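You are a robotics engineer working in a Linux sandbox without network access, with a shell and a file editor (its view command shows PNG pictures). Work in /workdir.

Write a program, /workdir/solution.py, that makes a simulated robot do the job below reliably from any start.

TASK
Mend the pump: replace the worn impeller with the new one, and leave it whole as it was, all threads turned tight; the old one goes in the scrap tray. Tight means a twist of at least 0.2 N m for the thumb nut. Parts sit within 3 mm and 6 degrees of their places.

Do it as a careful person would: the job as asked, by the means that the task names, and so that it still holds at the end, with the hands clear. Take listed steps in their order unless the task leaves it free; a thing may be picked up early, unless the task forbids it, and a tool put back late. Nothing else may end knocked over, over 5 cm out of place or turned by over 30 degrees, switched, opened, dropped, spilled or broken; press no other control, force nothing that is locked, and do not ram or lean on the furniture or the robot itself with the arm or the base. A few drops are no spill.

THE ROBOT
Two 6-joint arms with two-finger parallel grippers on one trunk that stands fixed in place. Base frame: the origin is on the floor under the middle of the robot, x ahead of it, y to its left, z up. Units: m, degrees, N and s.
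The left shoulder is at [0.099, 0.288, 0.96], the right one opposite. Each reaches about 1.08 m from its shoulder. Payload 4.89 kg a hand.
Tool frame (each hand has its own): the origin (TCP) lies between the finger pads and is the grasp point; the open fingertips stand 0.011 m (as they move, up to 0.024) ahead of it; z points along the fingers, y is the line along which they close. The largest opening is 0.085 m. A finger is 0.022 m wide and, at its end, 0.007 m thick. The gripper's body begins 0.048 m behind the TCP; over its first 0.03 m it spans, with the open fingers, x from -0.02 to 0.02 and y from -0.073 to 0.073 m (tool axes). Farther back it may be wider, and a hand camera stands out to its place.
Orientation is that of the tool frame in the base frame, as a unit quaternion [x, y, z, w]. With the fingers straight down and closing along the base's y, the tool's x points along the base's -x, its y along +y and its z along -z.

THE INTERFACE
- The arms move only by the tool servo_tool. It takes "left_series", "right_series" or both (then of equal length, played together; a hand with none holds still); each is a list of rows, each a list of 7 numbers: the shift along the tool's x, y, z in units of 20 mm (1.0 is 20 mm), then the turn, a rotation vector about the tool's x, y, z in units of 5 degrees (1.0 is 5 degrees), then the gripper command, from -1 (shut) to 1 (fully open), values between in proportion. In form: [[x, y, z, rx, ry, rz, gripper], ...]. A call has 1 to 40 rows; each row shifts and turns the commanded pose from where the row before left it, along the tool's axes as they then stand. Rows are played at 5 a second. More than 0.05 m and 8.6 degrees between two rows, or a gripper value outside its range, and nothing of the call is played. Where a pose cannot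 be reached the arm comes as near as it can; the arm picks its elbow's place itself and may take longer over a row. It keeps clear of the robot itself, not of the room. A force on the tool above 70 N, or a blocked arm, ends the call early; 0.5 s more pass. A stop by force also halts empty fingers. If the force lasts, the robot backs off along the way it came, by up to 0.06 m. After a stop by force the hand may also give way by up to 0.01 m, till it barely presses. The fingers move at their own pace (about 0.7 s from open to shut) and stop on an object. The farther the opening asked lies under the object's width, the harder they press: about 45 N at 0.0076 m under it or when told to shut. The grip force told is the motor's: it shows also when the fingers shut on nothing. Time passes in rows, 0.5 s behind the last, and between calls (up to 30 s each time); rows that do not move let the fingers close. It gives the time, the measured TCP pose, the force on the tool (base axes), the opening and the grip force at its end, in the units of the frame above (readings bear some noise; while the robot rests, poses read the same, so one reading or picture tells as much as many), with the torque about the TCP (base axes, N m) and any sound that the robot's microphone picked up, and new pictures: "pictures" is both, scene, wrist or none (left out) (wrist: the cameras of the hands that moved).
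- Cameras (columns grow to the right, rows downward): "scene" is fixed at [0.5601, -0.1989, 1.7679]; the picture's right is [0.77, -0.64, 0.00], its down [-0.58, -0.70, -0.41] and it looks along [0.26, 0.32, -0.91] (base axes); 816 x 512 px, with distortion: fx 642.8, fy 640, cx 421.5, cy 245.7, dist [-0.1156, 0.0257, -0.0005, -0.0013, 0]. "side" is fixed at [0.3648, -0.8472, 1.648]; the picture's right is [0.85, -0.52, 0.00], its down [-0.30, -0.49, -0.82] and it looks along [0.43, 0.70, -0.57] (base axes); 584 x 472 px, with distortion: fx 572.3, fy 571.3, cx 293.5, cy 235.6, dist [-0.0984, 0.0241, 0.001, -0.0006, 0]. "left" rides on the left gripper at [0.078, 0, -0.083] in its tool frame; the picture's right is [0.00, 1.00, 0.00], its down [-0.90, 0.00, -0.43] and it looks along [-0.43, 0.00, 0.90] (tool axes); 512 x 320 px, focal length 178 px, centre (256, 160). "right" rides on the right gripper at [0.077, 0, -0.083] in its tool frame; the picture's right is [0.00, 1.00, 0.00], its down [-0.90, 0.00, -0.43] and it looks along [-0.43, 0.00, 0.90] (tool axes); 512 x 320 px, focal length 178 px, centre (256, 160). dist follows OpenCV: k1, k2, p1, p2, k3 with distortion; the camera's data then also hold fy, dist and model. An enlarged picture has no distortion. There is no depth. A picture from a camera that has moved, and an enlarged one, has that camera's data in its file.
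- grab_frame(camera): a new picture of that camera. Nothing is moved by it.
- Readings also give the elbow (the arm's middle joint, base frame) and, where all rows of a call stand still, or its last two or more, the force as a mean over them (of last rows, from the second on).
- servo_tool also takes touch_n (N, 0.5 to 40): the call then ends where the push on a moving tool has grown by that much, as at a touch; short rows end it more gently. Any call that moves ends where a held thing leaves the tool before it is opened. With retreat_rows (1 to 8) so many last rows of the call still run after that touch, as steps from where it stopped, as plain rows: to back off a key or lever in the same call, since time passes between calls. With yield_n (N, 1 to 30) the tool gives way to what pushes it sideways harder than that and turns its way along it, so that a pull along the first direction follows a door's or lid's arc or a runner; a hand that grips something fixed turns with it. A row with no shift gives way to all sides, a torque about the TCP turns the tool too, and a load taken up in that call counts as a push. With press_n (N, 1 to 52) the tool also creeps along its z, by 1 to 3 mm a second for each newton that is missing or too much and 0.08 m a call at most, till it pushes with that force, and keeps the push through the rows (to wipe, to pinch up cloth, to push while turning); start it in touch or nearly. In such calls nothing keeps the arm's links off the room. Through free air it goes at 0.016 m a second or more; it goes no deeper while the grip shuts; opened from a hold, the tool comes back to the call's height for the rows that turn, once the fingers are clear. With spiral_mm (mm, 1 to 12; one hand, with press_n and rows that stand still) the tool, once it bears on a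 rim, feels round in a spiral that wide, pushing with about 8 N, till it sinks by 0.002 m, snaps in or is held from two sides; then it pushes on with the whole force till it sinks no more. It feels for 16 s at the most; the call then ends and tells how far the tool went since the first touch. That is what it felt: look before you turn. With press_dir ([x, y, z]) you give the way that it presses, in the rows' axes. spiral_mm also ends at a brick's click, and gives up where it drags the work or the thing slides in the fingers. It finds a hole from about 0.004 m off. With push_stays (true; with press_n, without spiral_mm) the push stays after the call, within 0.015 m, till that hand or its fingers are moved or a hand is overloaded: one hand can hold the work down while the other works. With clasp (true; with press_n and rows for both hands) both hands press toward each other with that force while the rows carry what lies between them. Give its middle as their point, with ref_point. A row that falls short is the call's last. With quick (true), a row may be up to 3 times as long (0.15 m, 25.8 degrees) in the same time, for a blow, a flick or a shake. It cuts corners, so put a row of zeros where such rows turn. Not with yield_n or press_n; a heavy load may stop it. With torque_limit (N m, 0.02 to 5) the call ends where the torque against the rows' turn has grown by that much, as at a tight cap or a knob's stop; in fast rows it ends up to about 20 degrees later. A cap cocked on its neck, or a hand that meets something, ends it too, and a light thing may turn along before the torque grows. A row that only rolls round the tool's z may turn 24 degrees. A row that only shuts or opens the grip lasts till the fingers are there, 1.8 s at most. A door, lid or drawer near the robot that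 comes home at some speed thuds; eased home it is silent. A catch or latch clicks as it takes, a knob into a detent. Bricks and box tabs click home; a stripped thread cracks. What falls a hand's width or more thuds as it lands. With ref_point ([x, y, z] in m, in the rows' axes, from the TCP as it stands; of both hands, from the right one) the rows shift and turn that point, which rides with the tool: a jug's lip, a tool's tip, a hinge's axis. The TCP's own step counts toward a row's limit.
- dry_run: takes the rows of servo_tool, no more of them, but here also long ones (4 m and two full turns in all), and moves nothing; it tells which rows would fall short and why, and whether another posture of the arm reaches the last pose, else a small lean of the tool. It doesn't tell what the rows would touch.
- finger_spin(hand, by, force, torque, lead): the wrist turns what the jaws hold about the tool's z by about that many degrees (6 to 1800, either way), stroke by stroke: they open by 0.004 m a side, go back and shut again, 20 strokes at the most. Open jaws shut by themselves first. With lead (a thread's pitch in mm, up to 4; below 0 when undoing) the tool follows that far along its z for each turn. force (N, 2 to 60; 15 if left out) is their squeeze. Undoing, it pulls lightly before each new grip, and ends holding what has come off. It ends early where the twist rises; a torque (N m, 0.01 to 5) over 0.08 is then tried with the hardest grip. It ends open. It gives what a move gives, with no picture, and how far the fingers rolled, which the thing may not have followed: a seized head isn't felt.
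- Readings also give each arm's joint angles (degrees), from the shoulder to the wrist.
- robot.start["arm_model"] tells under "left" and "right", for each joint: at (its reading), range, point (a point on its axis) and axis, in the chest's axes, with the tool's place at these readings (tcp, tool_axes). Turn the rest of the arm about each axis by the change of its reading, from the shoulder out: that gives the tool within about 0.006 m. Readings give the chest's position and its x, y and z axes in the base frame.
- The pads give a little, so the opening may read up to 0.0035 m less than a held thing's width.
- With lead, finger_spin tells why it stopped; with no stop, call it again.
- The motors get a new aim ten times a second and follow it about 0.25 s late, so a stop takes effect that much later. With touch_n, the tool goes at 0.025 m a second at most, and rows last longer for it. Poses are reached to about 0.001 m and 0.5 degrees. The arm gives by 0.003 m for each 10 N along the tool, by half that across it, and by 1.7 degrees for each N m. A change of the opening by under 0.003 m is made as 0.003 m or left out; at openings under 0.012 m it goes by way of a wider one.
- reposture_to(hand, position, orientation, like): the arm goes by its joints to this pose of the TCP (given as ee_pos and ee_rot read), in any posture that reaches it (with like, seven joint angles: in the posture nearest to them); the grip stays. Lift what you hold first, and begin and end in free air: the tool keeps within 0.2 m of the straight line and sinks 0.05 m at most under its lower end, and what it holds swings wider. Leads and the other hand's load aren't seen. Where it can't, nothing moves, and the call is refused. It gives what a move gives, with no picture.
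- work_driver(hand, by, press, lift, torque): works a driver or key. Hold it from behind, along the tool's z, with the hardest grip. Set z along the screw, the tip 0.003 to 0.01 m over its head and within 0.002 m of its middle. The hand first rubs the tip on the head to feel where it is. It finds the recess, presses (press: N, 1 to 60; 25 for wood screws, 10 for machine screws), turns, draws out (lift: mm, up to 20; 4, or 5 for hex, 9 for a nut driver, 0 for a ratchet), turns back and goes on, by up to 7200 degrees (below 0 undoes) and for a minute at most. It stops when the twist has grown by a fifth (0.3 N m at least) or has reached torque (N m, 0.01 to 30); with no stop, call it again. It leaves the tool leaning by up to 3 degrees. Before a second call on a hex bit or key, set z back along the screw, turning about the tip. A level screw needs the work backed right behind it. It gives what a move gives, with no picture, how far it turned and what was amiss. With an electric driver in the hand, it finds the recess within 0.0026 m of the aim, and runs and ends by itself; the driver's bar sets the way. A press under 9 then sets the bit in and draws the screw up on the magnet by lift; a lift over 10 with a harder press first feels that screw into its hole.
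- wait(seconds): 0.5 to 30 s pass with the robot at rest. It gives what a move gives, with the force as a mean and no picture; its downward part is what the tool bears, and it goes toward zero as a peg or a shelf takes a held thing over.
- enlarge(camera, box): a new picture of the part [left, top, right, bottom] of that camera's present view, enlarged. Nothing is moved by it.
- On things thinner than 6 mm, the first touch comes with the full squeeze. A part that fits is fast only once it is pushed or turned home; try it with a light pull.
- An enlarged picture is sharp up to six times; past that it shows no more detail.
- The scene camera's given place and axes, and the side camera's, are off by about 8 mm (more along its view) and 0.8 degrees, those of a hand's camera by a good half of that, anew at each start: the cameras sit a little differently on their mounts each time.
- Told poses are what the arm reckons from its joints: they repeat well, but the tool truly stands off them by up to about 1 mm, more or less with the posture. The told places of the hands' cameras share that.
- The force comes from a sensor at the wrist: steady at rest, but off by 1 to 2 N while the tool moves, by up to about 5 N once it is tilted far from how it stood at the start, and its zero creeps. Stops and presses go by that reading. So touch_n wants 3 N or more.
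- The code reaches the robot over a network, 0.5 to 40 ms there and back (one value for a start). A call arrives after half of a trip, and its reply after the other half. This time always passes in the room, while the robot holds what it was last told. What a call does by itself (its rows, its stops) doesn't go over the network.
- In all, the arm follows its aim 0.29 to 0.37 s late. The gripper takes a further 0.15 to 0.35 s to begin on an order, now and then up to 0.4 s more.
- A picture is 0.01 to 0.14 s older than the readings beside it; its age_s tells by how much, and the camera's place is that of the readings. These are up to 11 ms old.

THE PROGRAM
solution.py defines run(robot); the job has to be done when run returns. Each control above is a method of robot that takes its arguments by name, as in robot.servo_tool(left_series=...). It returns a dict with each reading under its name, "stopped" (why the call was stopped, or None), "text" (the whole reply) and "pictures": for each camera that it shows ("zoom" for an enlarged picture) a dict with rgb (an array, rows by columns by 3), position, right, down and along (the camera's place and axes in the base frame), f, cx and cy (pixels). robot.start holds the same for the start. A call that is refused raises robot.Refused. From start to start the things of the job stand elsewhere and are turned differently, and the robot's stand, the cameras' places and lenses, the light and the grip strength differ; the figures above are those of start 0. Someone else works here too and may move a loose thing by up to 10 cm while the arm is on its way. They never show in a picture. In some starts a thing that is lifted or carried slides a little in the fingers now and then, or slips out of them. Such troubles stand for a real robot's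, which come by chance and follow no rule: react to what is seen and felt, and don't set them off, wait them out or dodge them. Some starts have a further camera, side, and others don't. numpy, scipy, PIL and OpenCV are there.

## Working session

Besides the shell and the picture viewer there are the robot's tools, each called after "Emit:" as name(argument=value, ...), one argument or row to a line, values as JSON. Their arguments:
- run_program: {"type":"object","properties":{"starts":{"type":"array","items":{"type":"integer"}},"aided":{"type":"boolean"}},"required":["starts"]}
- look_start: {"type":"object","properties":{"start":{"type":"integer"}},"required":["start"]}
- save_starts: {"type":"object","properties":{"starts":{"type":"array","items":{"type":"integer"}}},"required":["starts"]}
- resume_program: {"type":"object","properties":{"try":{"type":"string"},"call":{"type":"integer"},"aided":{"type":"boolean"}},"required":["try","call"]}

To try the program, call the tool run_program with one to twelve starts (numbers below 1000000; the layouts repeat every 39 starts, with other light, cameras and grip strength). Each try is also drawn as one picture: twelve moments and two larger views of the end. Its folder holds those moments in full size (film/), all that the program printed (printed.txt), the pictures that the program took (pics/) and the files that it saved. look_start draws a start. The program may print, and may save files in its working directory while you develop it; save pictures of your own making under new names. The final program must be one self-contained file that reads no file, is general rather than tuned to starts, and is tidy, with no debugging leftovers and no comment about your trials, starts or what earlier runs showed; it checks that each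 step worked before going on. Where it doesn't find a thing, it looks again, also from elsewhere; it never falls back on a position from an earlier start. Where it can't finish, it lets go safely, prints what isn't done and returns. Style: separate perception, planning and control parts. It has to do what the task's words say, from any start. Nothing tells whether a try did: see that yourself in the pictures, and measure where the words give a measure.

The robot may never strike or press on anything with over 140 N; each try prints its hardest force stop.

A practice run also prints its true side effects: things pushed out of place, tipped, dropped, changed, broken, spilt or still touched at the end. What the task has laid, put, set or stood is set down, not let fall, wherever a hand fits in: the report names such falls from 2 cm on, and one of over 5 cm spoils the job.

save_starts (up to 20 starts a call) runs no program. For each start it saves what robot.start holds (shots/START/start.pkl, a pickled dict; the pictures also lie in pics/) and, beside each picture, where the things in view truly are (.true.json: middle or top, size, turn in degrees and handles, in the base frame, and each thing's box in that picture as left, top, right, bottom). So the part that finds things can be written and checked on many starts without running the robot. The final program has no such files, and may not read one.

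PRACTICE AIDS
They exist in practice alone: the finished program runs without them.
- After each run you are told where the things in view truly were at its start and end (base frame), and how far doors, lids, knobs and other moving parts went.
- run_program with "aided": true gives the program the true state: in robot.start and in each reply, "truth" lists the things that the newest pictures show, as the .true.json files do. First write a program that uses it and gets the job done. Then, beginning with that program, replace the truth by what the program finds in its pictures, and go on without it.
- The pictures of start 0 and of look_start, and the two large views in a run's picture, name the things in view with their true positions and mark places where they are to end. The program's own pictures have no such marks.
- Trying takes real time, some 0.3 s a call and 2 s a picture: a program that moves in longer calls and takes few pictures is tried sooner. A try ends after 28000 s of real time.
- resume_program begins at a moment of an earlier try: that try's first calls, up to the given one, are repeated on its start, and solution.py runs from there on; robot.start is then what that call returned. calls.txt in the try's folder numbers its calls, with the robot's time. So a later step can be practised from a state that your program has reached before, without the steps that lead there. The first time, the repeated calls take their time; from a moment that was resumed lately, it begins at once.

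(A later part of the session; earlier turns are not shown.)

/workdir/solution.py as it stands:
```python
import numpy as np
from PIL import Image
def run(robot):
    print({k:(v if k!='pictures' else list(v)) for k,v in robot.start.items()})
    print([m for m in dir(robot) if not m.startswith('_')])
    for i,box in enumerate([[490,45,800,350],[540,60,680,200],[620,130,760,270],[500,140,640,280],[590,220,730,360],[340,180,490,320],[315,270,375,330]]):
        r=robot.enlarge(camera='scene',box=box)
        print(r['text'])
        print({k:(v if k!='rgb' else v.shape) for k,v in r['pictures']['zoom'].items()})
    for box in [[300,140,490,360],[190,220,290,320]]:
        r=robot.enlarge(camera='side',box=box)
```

View /workdir/runs/002_start0/pics/001_zoom.png

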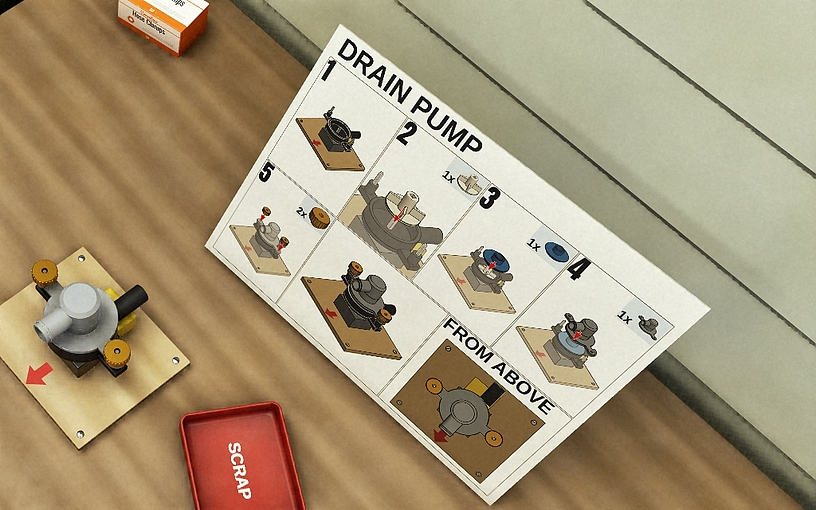

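View /workdir/runs/002_start0/pics/002_zoom.png

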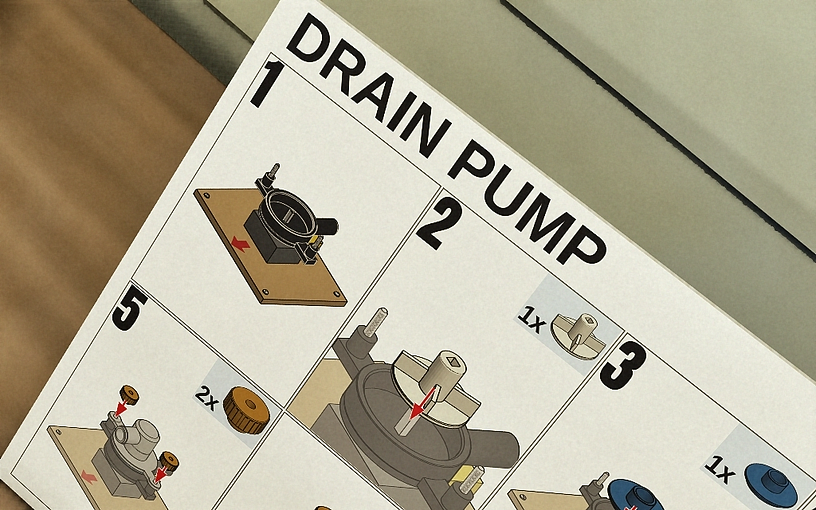

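View /workdir/runs/002_start0/pics/003_zoom.png

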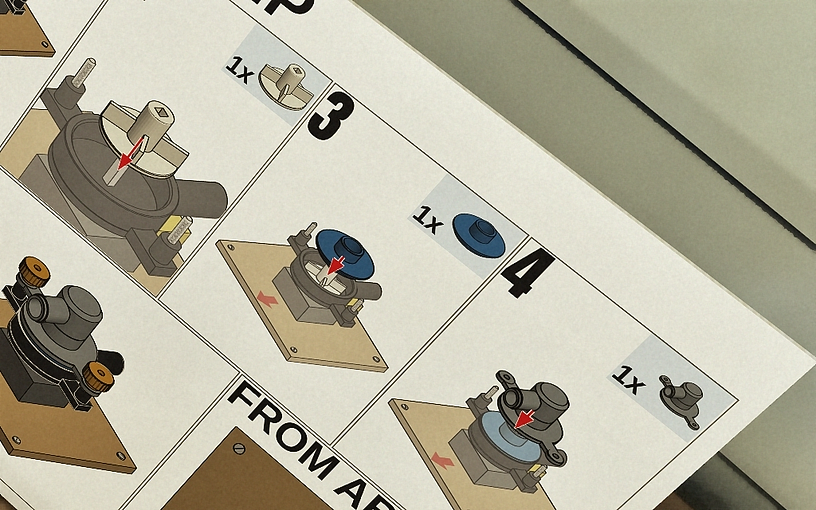

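View /workdir/runs/002_start0/pics/006_zoom.png

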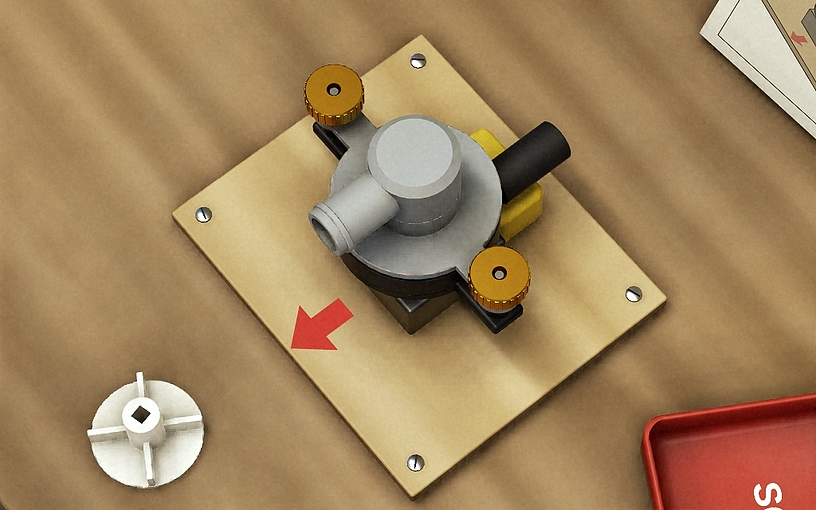

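View /workdir/runs/002_start0/pics/007_zoom.png

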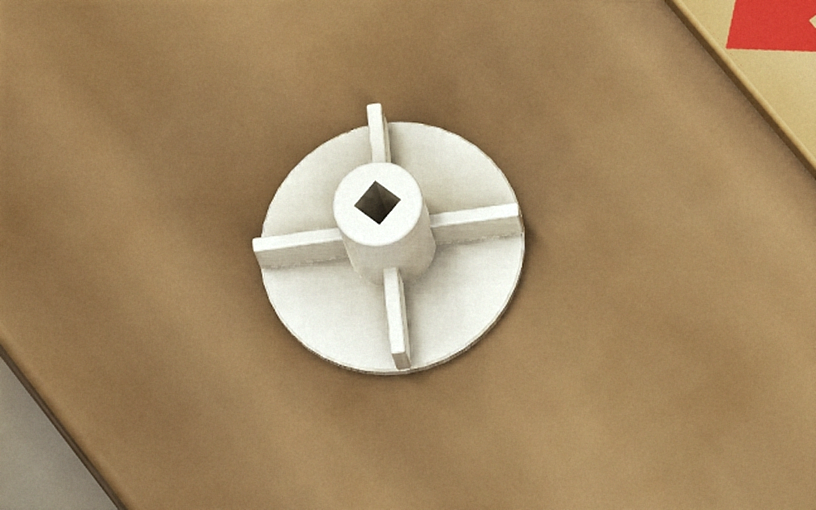

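View /workdir/runs/002_start0/pics/008_zoom.png

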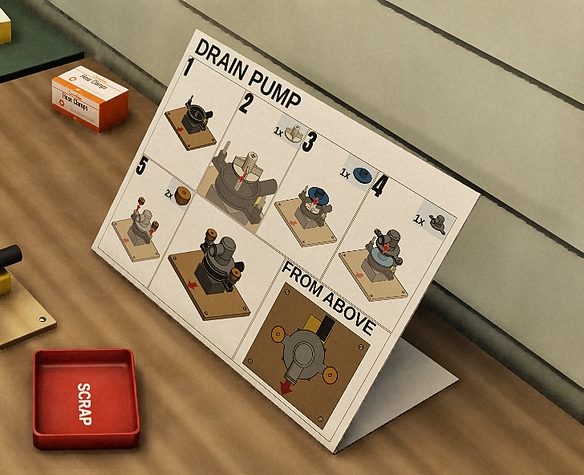

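View /workdir/runs/002_start0/pics/009_zoom.png

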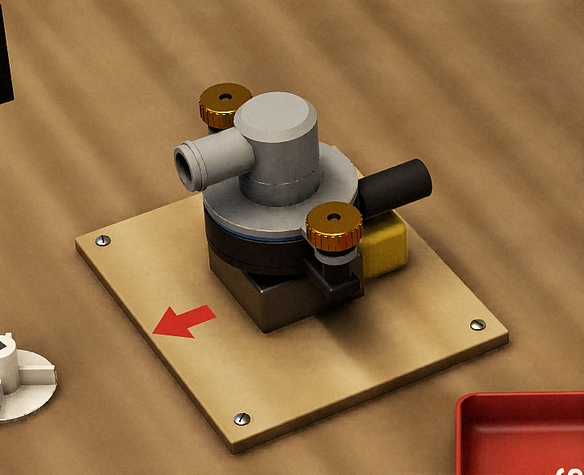

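```bash
cd /workdir; mkdir -p dev; cat > dev/montage.py <<'EOF'
import pickle, numpy as np, cv2, json, sys
from PIL import Image
ims=[]
for s in range(20):
    d=pickle.load(open(f'shots/{s}/start.pkl','rb'))
    im=d['pictures']['scene']['rgb']
    print(s, list(d['pictures']), im.shape, d['pictures']['scene']['position'], d['left_ee_pos'], d['right_ee_pos'], d['chest position'], d['chest axes'][0])
    T={}
    for c in d['pictures']:
        for t in json.load(open(f'shots/{s}/pics/000_{c}.true.json'))['things']:
            T[(t['name'],tuple(t.get('centre',t.get('top'))))]=t
    for k,t in T.items(): print('    ',t['name'],k[1],t['size'],t['yaw'],t.get('foot_top_z'))
    im=cv2.resize(im,(544,341),interpolation=cv2.INTER_AREA).copy()
    cv2.putText(im,str(s),(5,30),0,1,(255,0,0),2)
    ims.append(im)
ims.append(ims[0]*0)
Image.fromarray(np.vstack([np.hstack(ims[i*3:i*3+3]) for i in range(4)])).save('dev/m1.png')
Image.fromarray(np.vstack([np.hstack(ims[i*3:i*3+3]) for i in range(4,7)])).save('dev/m2.png')
EOF
python3 dev/montage.py
```

```text
0 ['scene', 'right', 'left', 'side'] (512, 816, 3) [ 0.5601 -0.1989  1.7679] [0.5994, 0.438, 1.0585] [0.539, -0.1554, 1.0647] [0.0001, -0.0, 0.96] [1.0, -0.0002, 0.0]
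     new impeller (0.679, 0.171, 0.739) [0.052, 0.052, 0.028] 104.0 [0.725, 0.753]
     pump cover (0.829, 0.16, 0.821) [0.139, 0.091, 0.05] -90.0 [0.796, 0.846]
     thumb nut (0.835, 0.22, 0.809) [0.026, 0.026, 0.017] -90.0 [0.801, 0.818]
     thumb nut (0.835, 0.1, 0.809) [0.026, 0.026, 0.017] -90.0 [0.801, 0.818]
     scrap tray (0.873, -0.06, 0.729) [0.116, 0.096] -121.0 None
1 ['scene', 'right', 'left', 'side'] (512, 816, 3) [0.4422 0.0888 1.736 ] [0.5554, 0.2995, 1.1257] [0.6711, -0.3586, 1.0506] [-0.0, -0.0001, 0.9599] [1.0, -0.0002, 0.0]
     new impeller (0.673, -0.09, 0.739) [0.052, 0.052, 0.028] -26.0 [0.725, 0.753]
     pump cover (0.829, 0.06, 0.821) [0.139, 0.091, 0.05] -90.0 [0.796, 0.846]
     thumb nut (0.835, 0.12, 0.809) [0.026, 0.026, 0.017] -90.0 [0.801, 0.818]
     thumb nut (0.835, 0.0, 0.809) [0.026, 0.026, 0.017] -90.0 [0.801, 0.818]
     scrap tray (0.855, -0.158, 0.729) [0.116, 0.096] 157.0 None
     scrap tray (0.855, -0.158, 0.737) [0.13, 0.11, 0.025] 157.0 [0.725, 0.75]
2 ['scene', 'right', 'left', 'side'] (512, 816, 3) [0.9046 0.0086 1.8186] [0.4845, 0.282, 1.1096] [0.5187, -0.2126, 1.1018] [0.0, 0.0, 0.9599] [1.0, -0.0002, 0.0]
     new impeller (0.815, -0.114, 0.739) [0.052, 0.052, 0.028] -163.0 [0.725, 0.753]
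     pump cover (0.829, 0.16, 0.821) [0.139, 0.091, 0.05] -90.0 [0.796, 0.846]
     thumb nut (0.835, 0.22, 0.809) [0.026, 0.026, 0.017] -90.0 [0.801, 0.818]
     thumb nut (0.835, 0.1, 0.809) [0.026, 0.026, 0.017] -90.0 [0.801, 0.818]
     scrap tray (0.855, -0.28, 0.729) [0.116, 0.096] -90.0 None
3 ['scene', 'right', 'left', 'side'] (512, 816, 3) [ 0.5095 -0.0936  1.7152] [0.592, 0.3912, 1.0547] [0.5834, -0.1722, 1.0511] [-0.0, -0.0001, 0.9602] [1.0, -0.0002, 0.0]
     new impeller (0.83, 0.022, 0.739) [0.052, 0.052, 0.028] -2.0 [0.725, 0.753]
     pump cover (0.829, 0.26, 0.821) [0.139, 0.091, 0.05] -90.0 [0.796, 0.846]
     thumb nut (0.835, 0.32, 0.809) [0.026, 0.026, 0.017] -90.0 [0.801, 0.818]
     thumb nut (0.835, 0.2, 0.809) [0.026, 0.026, 0.017] -90.0 [0.801, 0.818]
     scrap tray (0.855, -0.18, 0.729) [0.116, 0.096] -90.0 None
     scrap tray (0.855, -0.18, 0.737) [0.13, 0.11, 0.025] -90.0 [0.725, 0.75]
4 ['scene', 'right', 'left', 'side'] (512, 816, 3) [0.515  0.0586 1.7266] [0.6134, 0.3018, 1.0594] [0.529, -0.1864, 1.1099] [0.0001, -0.0001, 0.9601] [1.0, -0.0002, 0.0]
     new impeller (0.781, -0.168, 0.739) [0.052, 0.052, 0.028] -7.0 [0.725, 0.753]
     pump cover (0.879, 0.11, 0.821) [0.139, 0.091, 0.05] -90.0 [0.796, 0.846]
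     thumb nut (0.885, 0.17, 0.809) [0.026, 0.026, 0.017] -90.0 [0.801, 0.818]
     thumb nut (0.885, 0.05, 0.809) [0.026, 0.026, 0.017] -90.0 [0.801, 0.818]
     scrap tray (0.926, -0.117, 0.729) [0.116, 0.096] 58.0 None
5 ['scene', 'right', 'left', 'side'] (512, 816, 3) [ 0.6414 -0.03    1.7459] [0.6794, 0.3551, 1.0471] [0.541, -0.1451, 1.1223] [-0.0001, 0.0, 0.96] [1.0, 0.0, 0.0]
     new impeller (0.792, 0.242, 0.739) [0.052, 0.052, 0.028] 39.0 [0.725, 0.753]
     pump cover (0.829, 0.11, 0.821) [0.139, 0.091, 0.05] -90.0 [0.796, 0.846]
     thumb nut (0.835, 0.17, 0.809) [0.026, 0.026, 0.017] -90.0 [0.801, 0.818]
     thumb nut (0.835, 0.05, 0.809) [0.026, 0.026, 0.017] -90.0 [0.801, 0.818]
     scrap tray (0.884, -0.11, 0.729) [0.116, 0.096] -40.0 None
6 ['scene', 'right', 'left', 'side'] (512, 816, 3) [ 0.5454 -0.0476  1.7169] [0.5985, 0.315, 1.0414] [0.5314, -0.1767, 1.1032] [0.0001, -0.0, 0.9597] [1.0, -0.0002, 0.0]
     new impeller (0.833, -0.07, 0.739) [0.052, 0.052, 0.028] 75.0 [0.725, 0.753]
     pump cover (0.829, 0.11, 0.821) [0.139, 0.091, 0.05] -90.0 [0.796, 0.846]
     thumb nut (0.835, 0.17, 0.809) [0.026, 0.026, 0.017] -90.0 [0.801, 0.818]
     thumb nut (0.835, 0.05, 0.809) [0.026, 0.026, 0.017] -90.0 [0.801, 0.818]
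     scrap tray (0.734, -0.229, 0.729) [0.116, 0.096] -105.0 None
     scrap tray (0.734, -0.229, 0.737) [0.13, 0.11, 0.025] -105.0 [0.725, 0.75]
7 ['scene', 'right', 'left', 'side'] (512, 816, 3) [ 0.5365 -0.0215  1.8006] [0.6451, 0.3623, 1.1116] [0.5603, -0.2255, 1.1146] [0.0001, 0.0, 0.9599] [1.0, -0.0002, 0.0]
     new impeller (0.676, -0.071, 0.739) [0.052, 0.052, 0.028] 173.0 [0.725, 0.753]
     pump cover (0.829, 0.16, 0.821) [0.139, 0.091, 0.05] -90.0 [0.796, 0.846]
     thumb nut (0.835, 0.22, 0.809) [0.026, 0.026, 0.017] -90.0 [0.801, 0.818]
     thumb nut (0.835, 0.1, 0.809) [0.026, 0.026, 0.017] -90.0 [0.801, 0.818]
     scrap tray (0.855, -0.28, 0.729) [0.116, 0.096] -90.0 None
8 ['scene', 'right', 'left', 'side'] (512, 816, 3) [ 0.5636 -0.0152  1.7608] [0.5535, 0.357, 1.0401] [0.5908, -0.1884, 1.0586] [-0.0001, -0.0, 0.9601] [1.0, -0.0002, 0.0]
     new impeller (0.897, 0.068, 0.739) [0.052, 0.052, 0.028] -133.0 [0.725, 0.753]
     pump cover (0.879, 0.21, 0.821) [0.139, 0.091, 0.05] -90.0 [0.796, 0.846]
     thumb nut (0.885, 0.27, 0.809) [0.026, 0.026, 0.017] -90.0 [0.801, 0.818]
     thumb nut (0.885, 0.15, 0.809) [0.026, 0.026, 0.017] -90.0 [0.801, 0.818]
     scrap tray (0.905, -0.23, 0.729) [0.116, 0.096] -90.0 None
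9 ['scene', 'right', 'left', 'side'] (512, 816, 3) [0.6198 0.1627 1.7809] [0.5252, 0.4108, 1.0289] [0.5417, -0.1437, 1.1283] [-0.0001, -0.0001, 0.9598] [1.0, 0.0, 0.0]
     new impeller (0.897, 0.02, 0.739) [0.052, 0.052, 0.028] -52.0 [0.725, 0.753]
     inlet plate (0.885, 0.26, 0.799) [0.076, 0.076, 0.025] -90.0 [0.787, 0.812]
     pump cover (0.879, 0.26, 0.821) [0.139, 0.091, 0.05] -90.0 [0.796, 0.846]
     thumb nut (0.885, 0.32, 0.809) [0.026, 0.026, 0.017] -90.0 [0.801, 0.818]
     thumb nut (0.885, 0.2, 0.809) [0.026, 0.026, 0.017] -90.0 [0.801, 0.818]
     scrap tray (0.905, -0.18, 0.729) [0.116, 0.096] -90.0 None
10 ['scene', 'right', 'left', 'side'] (512, 816, 3) [ 0.5855 -0.0891  1.7424] [0.5393, 0.2535, 1.0239] [0.5328, -0.1737, 1.0976] [0.0001, 0.0001, 0.9602] [1.0, -0.0002, 0.0]
     new impeller (0.888, -0.019, 0.739) [0.052, 0.052, 0.028] 14.0 [0.725, 0.753]
     pump cover (0.879, 0.11, 0.821) [0.139, 0.091, 0.05] -90.0 [0.796, 0.846]
     thumb nut (0.885, 0.17, 0.809) [0.026, 0.026, 0.017] -90.0 [0.801, 0.818]
     thumb nut (0.885, 0.05, 0.809) [0.026, 0.026, 0.017] -90.0 [0.801, 0.818]
     scrap tray (0.803, -0.24, 0.729) [0.116, 0.096] -107.0 None
11 ['scene', 'right', 'left', 'side'] (512, 816, 3) [ 0.5961 -0.0534  1.7867] [0.5584, 0.313, 1.0305] [0.5678, -0.1973, 1.0592] [-0.0001, -0.0, 0.96] [1.0, -0.0002, 0.0]
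     new impeller (0.791, -0.089, 0.739) [0.052, 0.052, 0.028] 57.0 [0.725, 0.753]
     pump cover (0.879, 0.11, 0.821) [0.139, 0.091, 0.05] -90.0 [0.796, 0.846]
     thumb nut (0.885, 0.17, 0.809) [0.026, 0.026, 0.017] -90.0 [0.801, 0.818]
     thumb nut (0.885, 0.05, 0.809) [0.026, 0.026, 0.017] -90.0 [0.801, 0.818]
     scrap tray (0.905, -0.33, 0.729) [0.116, 0.096] -90.0 None
12 ['scene', 'right', 'left', 'side'] (512, 816, 3) [ 0.5768 -0.1624  1.7581] [0.5261, 0.191, 1.0895] [0.667, -0.3694, 1.0823] [0.0002, -0.0001, 0.9601] [1.0, -0.0002, 0.0]
     new impeller (0.945, -0.057, 0.739) [0.052, 0.052, 0.028] 136.0 [0.725, 0.753]
     pump cover (0.829, 0.06, 0.821) [0.139, 0.091, 0.05] -90.0 [0.796, 0.846]
     thumb nut (0.835, 0.12, 0.809) [0.026, 0.026, 0.017] -90.0 [0.801, 0.818]
     thumb nut (0.835, 0.0, 0.809) [0.026, 0.026, 0.017] -90.0 [0.801, 0.818]
     scrap tray (0.83, -0.286, 0.729) [0.116, 0.096] 155.0 None
     scrap tray (0.83, -0.286, 0.737) [0.13, 0.11, 0.025] 155.0 [0.725, 0.75]
13 ['scene', 'right', 'left', 'side'] (512, 816, 3) [ 0.5148 -0.1     1.6976] [0.5087, 0.2364, 1.0825] [0.6691, -0.2001, 1.0255] [-0.0, -0.0001, 0.96] [1.0, -0.0002, 0.0]
     new impeller (0.74, 0.031, 0.739) [0.052, 0.052, 0.028] 6.0 [0.725, 0.753]
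     pump cover (0.829, 0.16, 0.821) [0.139, 0.091, 0.05] -90.0 [0.796, 0.846]
     thumb nut (0.835, 0.22, 0.809) [0.026, 0.026, 0.017] -90.0 [0.801, 0.818]
     thumb nut (0.835, 0.1, 0.809) [0.026, 0.026, 0.017] -90.0 [0.801, 0.818]
     scrap tray (0.907, -0.057, 0.729) [0.116, 0.096] 126.0 None
     scrap tray (0.907, -0.057, 0.737) [0.13, 0.11, 0.025] 126.0 [0.725, 0.75]
14 ['scene', 'right', 'left', 'side'] (512, 816, 3) [ 0.5133 -0.1102  1.7261] [0.6447, 0.3189, 1.0815] [0.5419, -0.1434, 1.1239] [-0.0002, -0.0, 0.9599] [1.0, 0.0, 0.0]
     new impeller (0.797, -0.003, 0.739) [0.052, 0.052, 0.028] -95.0 [0.725, 0.753]
     pump cover (0.829, 0.16, 0.821) [0.139, 0.091, 0.05] -90.0 [0.796, 0.846]
     thumb nut (0.835, 0.22, 0.809) [0.026, 0.026, 0.017] -90.0 [0.801, 0.818]
     thumb nut (0.835, 0.1, 0.809) [0.026, 0.026, 0.017] -90.0 [0.801, 0.818]
     scrap tray (0.855, -0.28, 0.729) [0.116, 0.096] -90.0 None
15 ['scene', 'right', 'left', 'side'] (512, 816, 3) [ 0.8499 -0.0114  1.7809] [0.5643, 0.2161, 1.0778] [0.528, -0.188, 1.0651] [0.0001, 0.0, 0.9599] [1.0, 0.0, 0.0]
     new impeller (0.827, -0.163, 0.739) [0.052, 0.052, 0.028] -77.0 [0.725, 0.753]
     pump cover (0.829, 0.11, 0.821) [0.139, 0.091, 0.05] -90.0 [0.796, 0.846]
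     thumb nut (0.835, 0.17, 0.809) [0.026, 0.026, 0.017] -90.0 [0.801, 0.818]
     thumb nut (0.835, 0.05, 0.809) [0.026, 0.026, 0.017] -90.0 [0.801, 0.818]
     scrap tray (0.855, -0.33, 0.729) [0.116, 0.096] -90.0 None
16 ['scene', 'right', 'left', 'side'] (512, 816, 3) [0.4955 0.1268 1.7572] [0.5763, 0.3744, 1.0752] [0.5371, -0.161, 1.027] [-0.0, 0.0002, 0.96] [1.0, -0.0002, 0.0]
     new impeller (0.852, 0.006, 0.739) [0.052, 0.052, 0.028] -39.0 [0.725, 0.753]
     pump cover (0.829, 0.16, 0.821) [0.139, 0.091, 0.05] -90.0 [0.796, 0.846]
     thumb nut (0.835, 0.22, 0.809) [0.026, 0.026, 0.017] -90.0 [0.801, 0.818]
     thumb nut (0.835, 0.1, 0.809) [0.026, 0.026, 0.017] -90.0 [0.801, 0.818]
     scrap tray (0.855, -0.28, 0.729) [0.116, 0.096] -90.0 None
17 ['scene', 'right', 'left', 'side'] (512, 816, 3) [ 0.4918 -0.2205  1.7283] [0.5326, 0.2908, 1.0334] [0.5239, -0.1986, 1.1089] [0.0, 0.0001, 0.9599] [1.0, -0.0002, 0.0]
     new impeller (0.732, -0.053, 0.739) [0.052, 0.052, 0.028] -131.0 [0.725, 0.753]
     pump cover (0.829, 0.16, 0.821) [0.139, 0.091, 0.05] -90.0 [0.796, 0.846]
     thumb nut (0.835, 0.22, 0.809) [0.026, 0.026, 0.017] -90.0 [0.801, 0.818]
     thumb nut (0.835, 0.1, 0.809) [0.026, 0.026, 0.017] -90.0 [0.801, 0.818]
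     scrap tray (0.855, -0.28, 0.729) [0.116, 0.096] -90.0 None
18 ['scene', 'right', 'left', 'side'] (512, 816, 3) [ 0.5858 -0.2045  1.7577] [0.6494, 0.2862, 1.0848] [0.5372, -0.1604, 1.0244] [-0.0, -0.0001, 0.9601] [1.0, -0.0002, 0.0]
     new impeller (0.678, -0.13, 0.739) [0.052, 0.052, 0.028] -117.0 [0.725, 0.753]
     pump cover (0.829, 0.16, 0.821) [0.139, 0.091, 0.05] -90.0 [0.796, 0.846]
     thumb nut (0.835, 0.22, 0.809) [0.026, 0.026, 0.017] -90.0 [0.801, 0.818]
     thumb nut (0.835, 0.1, 0.809) [0.026, 0.026, 0.017] -90.0 [0.801, 0.818]
     scrap tray (0.855, -0.28, 0.729) [0.116, 0.096] -90.0 None
     scrap tray (0.855, -0.28, 0.737) [0.13, 0.11, 0.025] -90.0 [0.725, 0.75]
19 ['scene', 'right', 'left', 'side'] (512, 816, 3) [ 0.7274 -0.2137  1.7217] [0.5616, 0.3357, 1.0796] [0.5454, -0.1275, 1.13] [-0.0002, 0.0001, 0.96] [1.0, 0.0, 0.0]
     new impeller (0.946, 0.032, 0.739) [0.052, 0.052, 0.028] 170.0 [0.725, 0.753]
     pump cover (0.879, 0.26, 0.821) [0.139, 0.091, 0.05] -90.0 [0.796, 0.846]
     thumb nut (0.885, 0.32, 0.809) [0.026, 0.026, 0.017] -90.0 [0.801, 0.818]
     thumb nut (0.885, 0.2, 0.809) [0.026, 0.026, 0.017] -90.0 [0.801, 0.818]
     scrap tray (0.812, 0.046, 0.729) [0.116, 0.096] -94.0 None
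```

View /workdir/dev/m1.png

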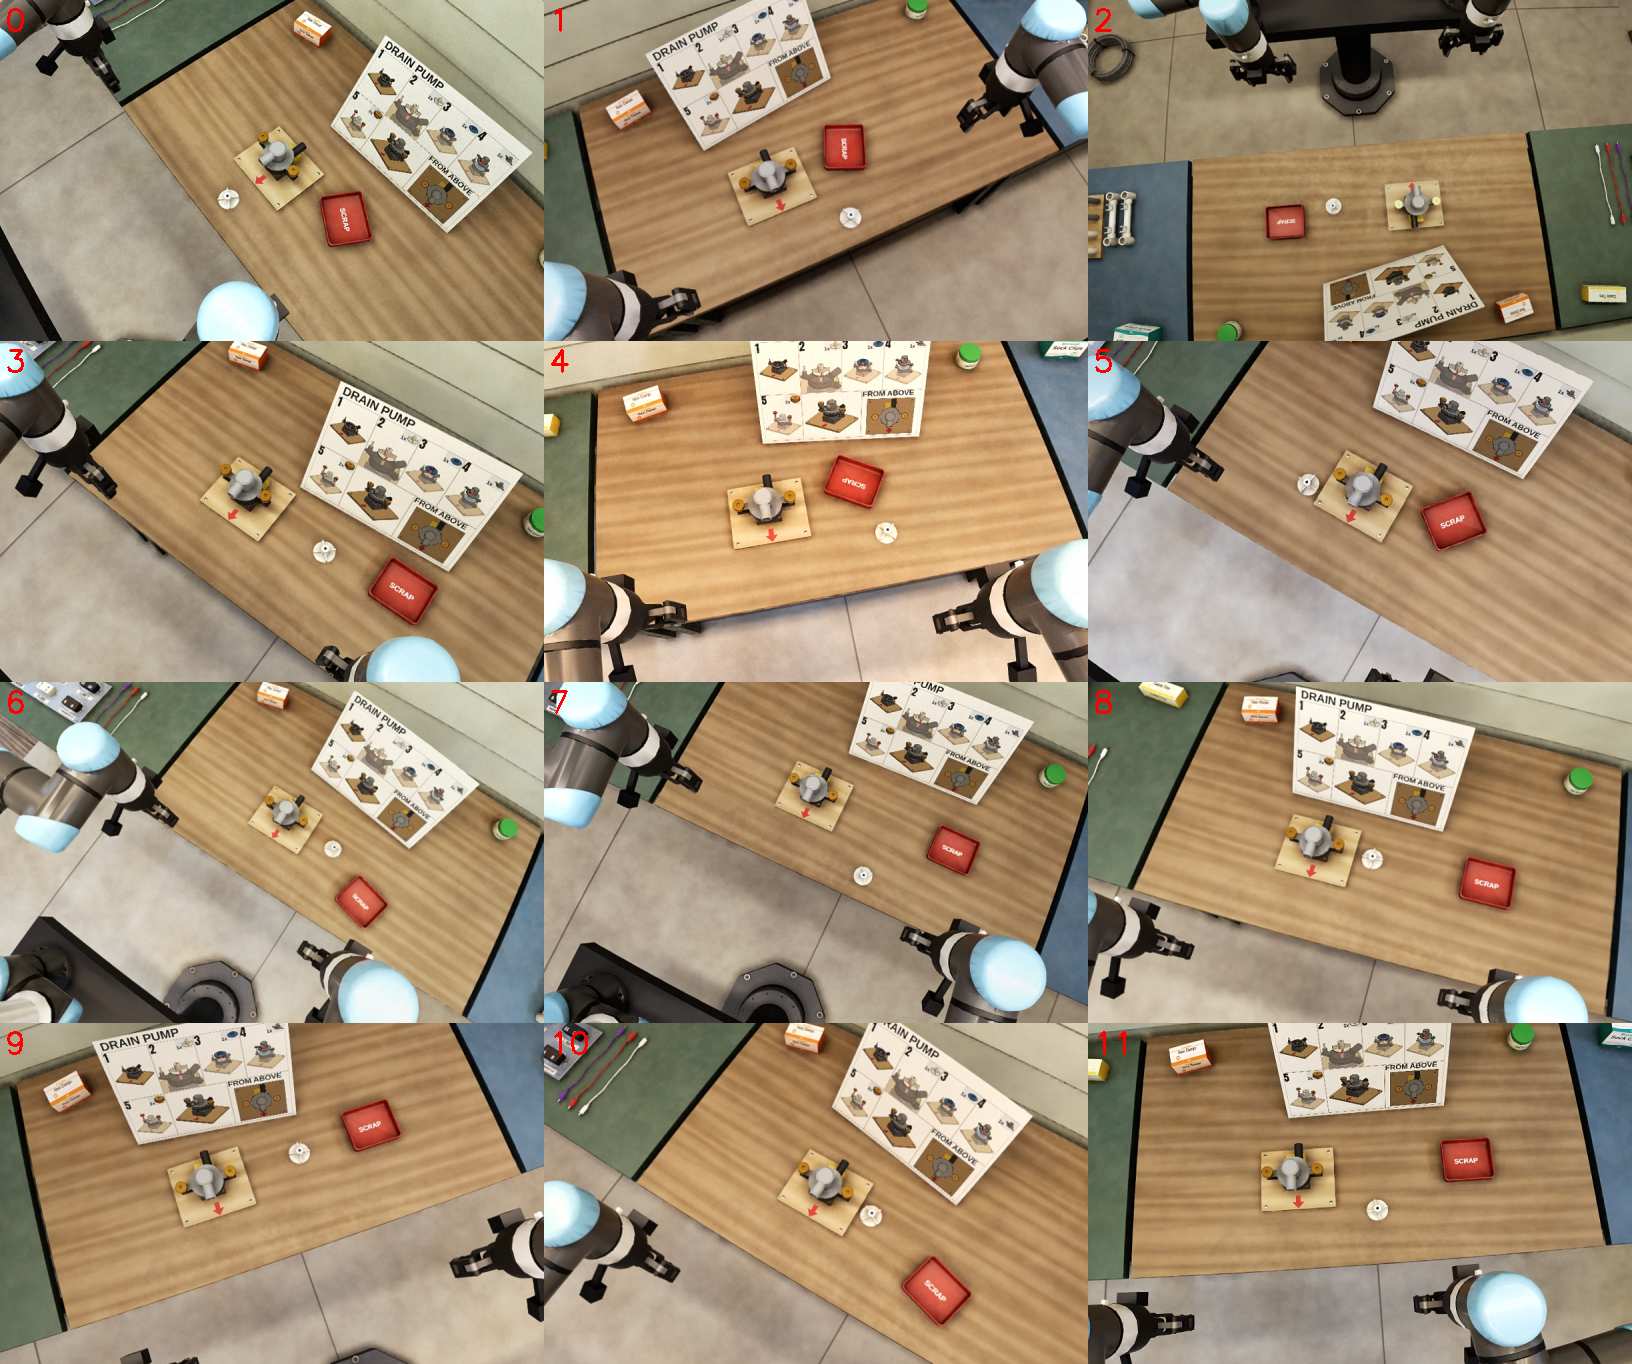

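View /workdir/dev/m2.png

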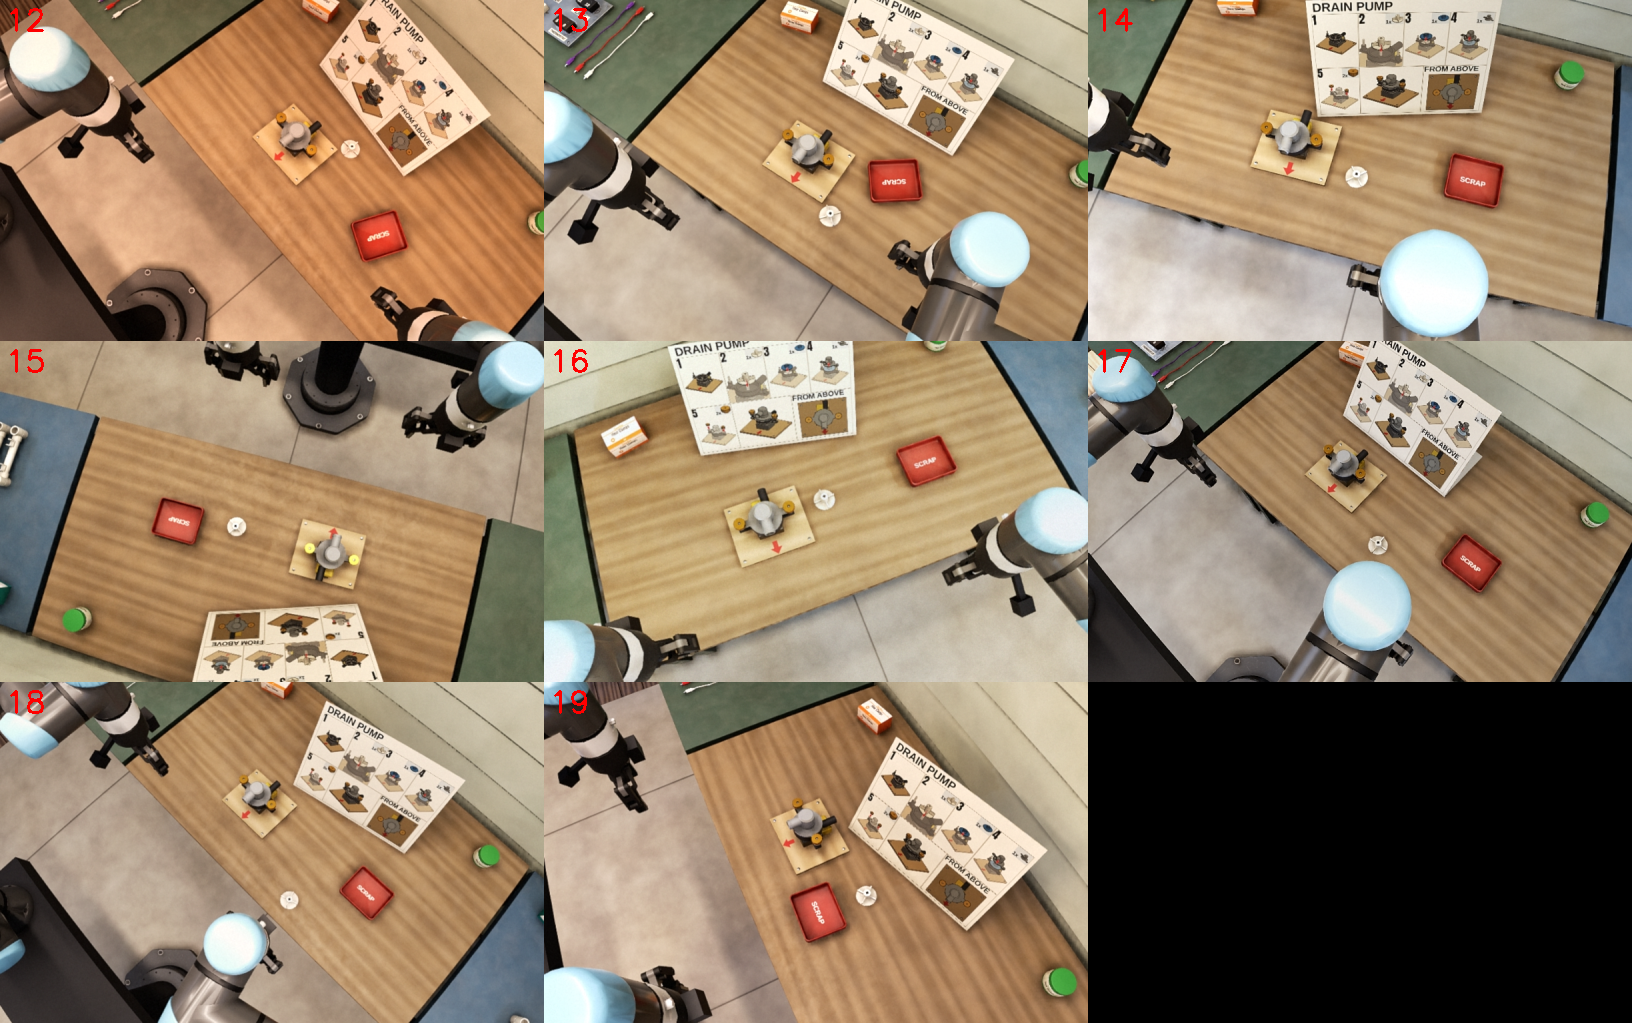

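```bash
cd /workdir; cat > dev/explib.py <<'EOF'
import numpy as np, pickle, cv2, time
from scipy.spatial.transform import Rotation as Rot
np.set_printoptions(precision=4, suppress=True, linewidth=160)
DOWN=np.diag([-1.,1,-1])
def Rz(d): return Rot.from_euler('z',d,degrees=True).as_matrix()
def Ry(d): return Rot.from_euler('y',d,degrees=True).as_matrix()
def Rx(d): return Rot.from_euler('x',d,degrees=True).as_matrix()
def down(yaw=0,tilt=0): return Rz(yaw)@Ry(-tilt)@DOWN
class H:
    n=0
    def __init__(s,robot,side):
        s.r=robot; s.side=side; s.up(robot.start); s.g=float(np.clip(s.gap/0.085*2-1,-1,1))
    def up(s,d):
        s.d=d
        s.p=np.array(d[s.side+'_ee_pos']); s.R=Rot.from_quat(d[s.side+'_ee_rot']).as_matrix()
        s.gap=d[s.side+'_finger_gap']; s.F=np.array(d[s.side+'_wrist_force']); s.T=np.array(d[s.side+'_ft_torque'])
        return d
    def show(s,tag=''):
        e=Rot.from_matrix(s.R@DOWN.T).as_euler('xyz',degrees=True)
        extra=[l for l in s.d['text'].split('\n') if not l.startswith(('left_','right_','chest','time'))]
        print(tag,'t',s.d['time'],'p',s.p,'e',e.round(2),'gap',s.gap,'gf',s.d[s.side+'_grasp_force'],'F',s.F,'T',s.T,'q',s.d[s.side+'_joint angles'],'stop',s.d['stopped'],extra)
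    def rows(s,p,R,step=0.03,ang=7):
        dp=np.array(p)-s.p; rv=Rot.from_matrix(s.R.T@R).as_rotvec()
        n=int(max(1,np.ceil(np.linalg.norm(dp)/step),np.ceil(np.degrees(np.linalg.norm(rv))/ang)))
        out=[];Rc=s.R
        for i in range(n):
            out.append([*map(float,Rc.T@dp/n/0.02),*map(float,np.degrees(rv)/n/5),s.g])
            Rc=Rc@Rot.from_rotvec(rv/n).as_matrix()
        return out
    def play(s,rows,**k):
        for i in range(0,len(rows),40):
            s.up(s.r.servo_tool(**{s.side+'_series':rows[i:i+40]},**k))
            if s.d['stopped']: break
        return s.d
    def go(s,p,R=None,step=0.03,ang=7,still=1,**k):
        R=s.R if R is None else R
        return s.play(s.rows(p,R,step,ang)+[[0,0,0,0,0,0,s.g]]*still,**k)
    def grip(s,w):
        s.g=float(np.clip(w/0.085*2-1,-1,1))
        return s.play([[0,0,0,0,0,0,s.g]])
    def save(s,pic,name):
        pickle.dump(dict(pic=pic,p=s.p,R=s.R,gap=s.gap),open(name+'.pkl','wb'))
    def frame(s,name):
        pic=s.r.grab_frame(camera=s.side)['pictures'][s.side]; s.save(pic,name); s.cam=pic; return pic
    def zoom(s,name,P,half):
        c=np.array([0.078,0,-0.083]); 
        M=np.array([[0,1,0],[-.902,0,-.432],[-.432,0,.902]])
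        q=M@(s.R.T@(np.array(P)-s.p)-c)
        u,v=256+177.5*q[0]/q[2],160+177.5*q[1]/q[2]; h=177.5*half/q[2]
        box=[max(0,u-h*1.6),max(0,v-h),min(512,u+h*1.6),min(320,v+h)]
        r=s.r.enlarge(camera=s.side,box=[int(round(b)) for b in box]); pic=r['pictures']['zoom']; s.save(pic,name); return pic
def fixed_zoom(robot,cam,P,half,name=None):
    c=robot.start['pictures'][cam] if cam in robot.start['pictures'] else robot.grab_frame(camera=cam)['pictures'][cam]
    q=np.array([c['right'],c['down'],c['along']])@(np.array(P)-c['position'])
    u,v=c['cx']+c['f']*q[0]/q[2],c['cy']+c['f']*q[1]/q[2]; h=c['f']*half/q[2]
    a=c['rgb'].shape[1]/c['rgb'].shape[0]
    pic=robot.enlarge(camera=cam,box=[int(u-h*a),int(v-h),int(u+h*a),int(v+h)])['pictures']['zoom']
    if name: pickle.dump(dict(pic=pic),open(name+'.pkl','wb'))
    return pic
EOF
cat > dev/e1.py <<'EOF'
def run(robot):
    L=H(robot,'left'); C=np.array([0.835,0.16,0.80])
    L.go(C+[-0.02,0,0.13],down(0)); L.show()
    L.frame('a0'); L.zoom('a1',C,0.06); L.zoom('a2',C+[0,.06,.015],0.025)
    L.go(C+[0.0,0.06,0.06],down(0)); L.show()
    L.frame('b0'); L.zoom('b1',C+[0,.06,.015],0.025)
    L.grip(0.04); L.show(); L.frame('b2')
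    L.go(C+[0.0,0.06,0.031],down(0),step=0.01); L.show()
    L.frame('b3')
    fixed_zoom(robot,'side',C+[0,.03,.02],0.06)
    L.grip(0.02); L.show()
    L.frame('b4')
    fixed_zoom(robot,'side',C+[0,.03,.02],0.06)
    r=L.up(robot.finger_spin(hand='left',by=-360,force=40,lead=-1.0)); L.show('spin')
    L.frame('b5')
    fixed_zoom(robot,'side',C+[0,.03,.02],0.06)
EOF
cat dev/explib.py dev/e1.py > solution.py
```

```text
(no output)
```

Emit:
run_program(
  starts=[0],
  aided=true,
)

```text
start 0: the program ran to its end; ended at 50 s after 18 calls; force stops 0; side effects: none; picture: runs/003_start0/film.png
truly, at the start (base frame, m): new impeller middle [0.679, 0.171, 0.739], turned 104.0 degrees; pump cover middle [0.829, 0.16, 0.821], turned -90.0 degrees; thumb nut middle [0.835, 0.22, 0.809], turned -90.0 degrees; thumb nut middle [0.835, 0.1, 0.809], turned -90.0 degrees; scrap tray top [0.873, -0.06, 0.729], turned -121.0 degrees
truly, at the end (base frame, m): new impeller middle [0.679, 0.171, 0.739], turned 104.0 degrees; inlet plate middle [0.835, 0.16, 0.8], turned -90.0 degrees; pump cover middle [0.828, 0.16, 0.821], turned -90.0 degrees; thumb nut middle [0.835, 0.22, 0.81], turned -90.0 degrees; thumb nut middle [0.835, 0.1, 0.809], turned -90.0 degrees; scrap tray top [0.873, -0.06, 0.729], turned -121.0 degrees; scrap tray middle [0.873, -0.06, 0.737], turned -121.0 degrees; leaflet middle [1.134, -0.038, 0.858], turned -87.0 degrees; hose clamps box middle [1.205, 0.45, 0.75], turned -78.0 degrees
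 t 3.5 p [0.8147 0.1599 0.9295] e [0. 0. 0.] gap 0.0851 gf 0.0 F [-0.1  0.2  0.2] T [-0.02  0.    0.  ] q [9.4, 45.7, 0.0, 56.8, 102.5, 90.0, 9.3] stop None ["left joints allow a turn about the tool's z of: [180.0, -160.0]"]
 t 5.2 p [0.8354 0.2198 0.86  ] e [0. 0. 0.] gap 0.0851 gf 0.1 F [ 0.  -0.5  0.7] T [0.04 0.   0.03] q [4.8, 49.2, 0.0, 61.0, 110.2, 90.0, 4.8] stop None ["left joints allow a turn about the tool's z of: [180.0, -170.0]"]
 t 6.9 p [0.8354 0.2197 0.8602] e [0. 0. 0.] gap 0.04 gf 0.0 F [-0.3 -0.5  0.2] T [ 0.07 -0.06  0.02] q [4.8, 49.2, 0.0, 61.1, 110.3, 90.0, 4.8] stop None ["left joints allow a turn about the tool's z of: [180.0, -170.0]"]
 t 8.4 p [0.8348 0.22   0.8313] e [0. 0. 0.] gap 0.04 gf 0.0 F [-0.1 -0.5  0.3] T [ 0.08 -0.02  0.03] q [4.8, 50.8, 0.0, 62.6, 113.4, 90.0, 4.8] stop None ["left joints allow a turn about the tool's z of: [180.0, -170.0]"]
 t 10.3 p [0.8348 0.2197 0.8314] e [-0.11  0.    0.  ] gap 0.0259 gf 26.5 F [-0.3 -1.2  0.3] T [ 0.13 -0.05  0.02] q [4.8, 50.7, 0.0, 62.6, 113.4, 89.9, 4.8] stop None ["left joints allow a turn about the tool's z of: [180.0, -170.0]"]
spin t 49.7 p [0.8352 0.22   0.8326] e [-0.57 -0.   -0.34] gap 0.039 gf 0.2 F [ 0.  -0.5  0. ] T [ 0.05 -0.01  0.01] q [4.7, 50.6, 0.0, 62.6, 113.3, 89.4, 4.3] stop None ['fingers rolled: -360.0', 'strokes: 4']
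```

```bash
cd /workdir; ls runs/003_start0 runs/003_start0/pics; cat runs/003_start0/calls.txt; cat > dev/mont.py <<'EOF'
import sys, cv2, numpy as np, glob, os
# usage: mont.py out cols width files...
out,cols,w=sys.argv[1],int(sys.argv[2]),int(sys.argv[3]); fs=sys.argv[4:]
h=int(w*0.63); T=[]
for f in fs:
    im=cv2.imread(f); s=min(w/im.shape[1],h/im.shape[0]); im=cv2.resize(im,None,fx=s,fy=s,interpolation=cv2.INTER_AREA if s<1 else cv2.INTER_CUBIC)
    t=np.zeros((h,w,3),np.uint8); t[:im.shape[0],:im.shape[1]]=im[:h,:w]; cv2.putText(t,os.path.basename(f)[:-4],(3,14),0,0.45,(255,0,255),1); T.append(t)
while len(T)%cols: T.append(T[0]*0)
cv2.imwrite(out,np.vstack([np.hstack(T[i:i+cols]) for i in range(0,len(T),cols)]))
EOF
python3 dev/mont.py dev/m.png 3 560 $(ls runs/003_start0/pics/*.png | grep -v 000_)
```

```text
runs/003_start0:
a0.pkl
a1.pkl
a2.pkl
b0.pkl
b1.pkl
b2.pkl
b3.pkl
b4.pkl
b5.pkl
calls.txt
film
film.png
pics
printed.txt
solution.py

runs/003_start0/pics:
000_left.json
000_left.png
000_right.json
000_right.png
000_scene.json
000_scene.png
000_side.json
000_side.png
002_left.json
002_left.png
003_zoom.json
003_zoom.png
004_zoom.json
004_zoom.png
007_left.json
007_left.png
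008_zoom.json
008_zoom.png
010_left.json
010_left.png
012_left.json
012_left.png
013_zoom.json
013_zoom.png
016_left.json
016_left.png
017_zoom.json
017_zoom.png
020_left.json
020_left.png
021_zoom.json
021_zoom.png
1 3.5 s servo_tool
2 3.5 s grab_frame
3 3.5 s enlarge
4 3.6 s enlarge
5 5.2 s servo_tool
6 5.2 s grab_frame
7 5.3 s enlarge
8 6.9 s servo_tool
9 7.0 s grab_frame
10 8.4 s servo_tool
11 8.4 s grab_frame
12 8.4 s enlarge
13 10.3 s servo_tool
14 10.3 s grab_frame
15 10.4 s enlarge
16 49.7 s finger_spin
17 49.7 s grab_frame
18 49.8 s enlarge
```

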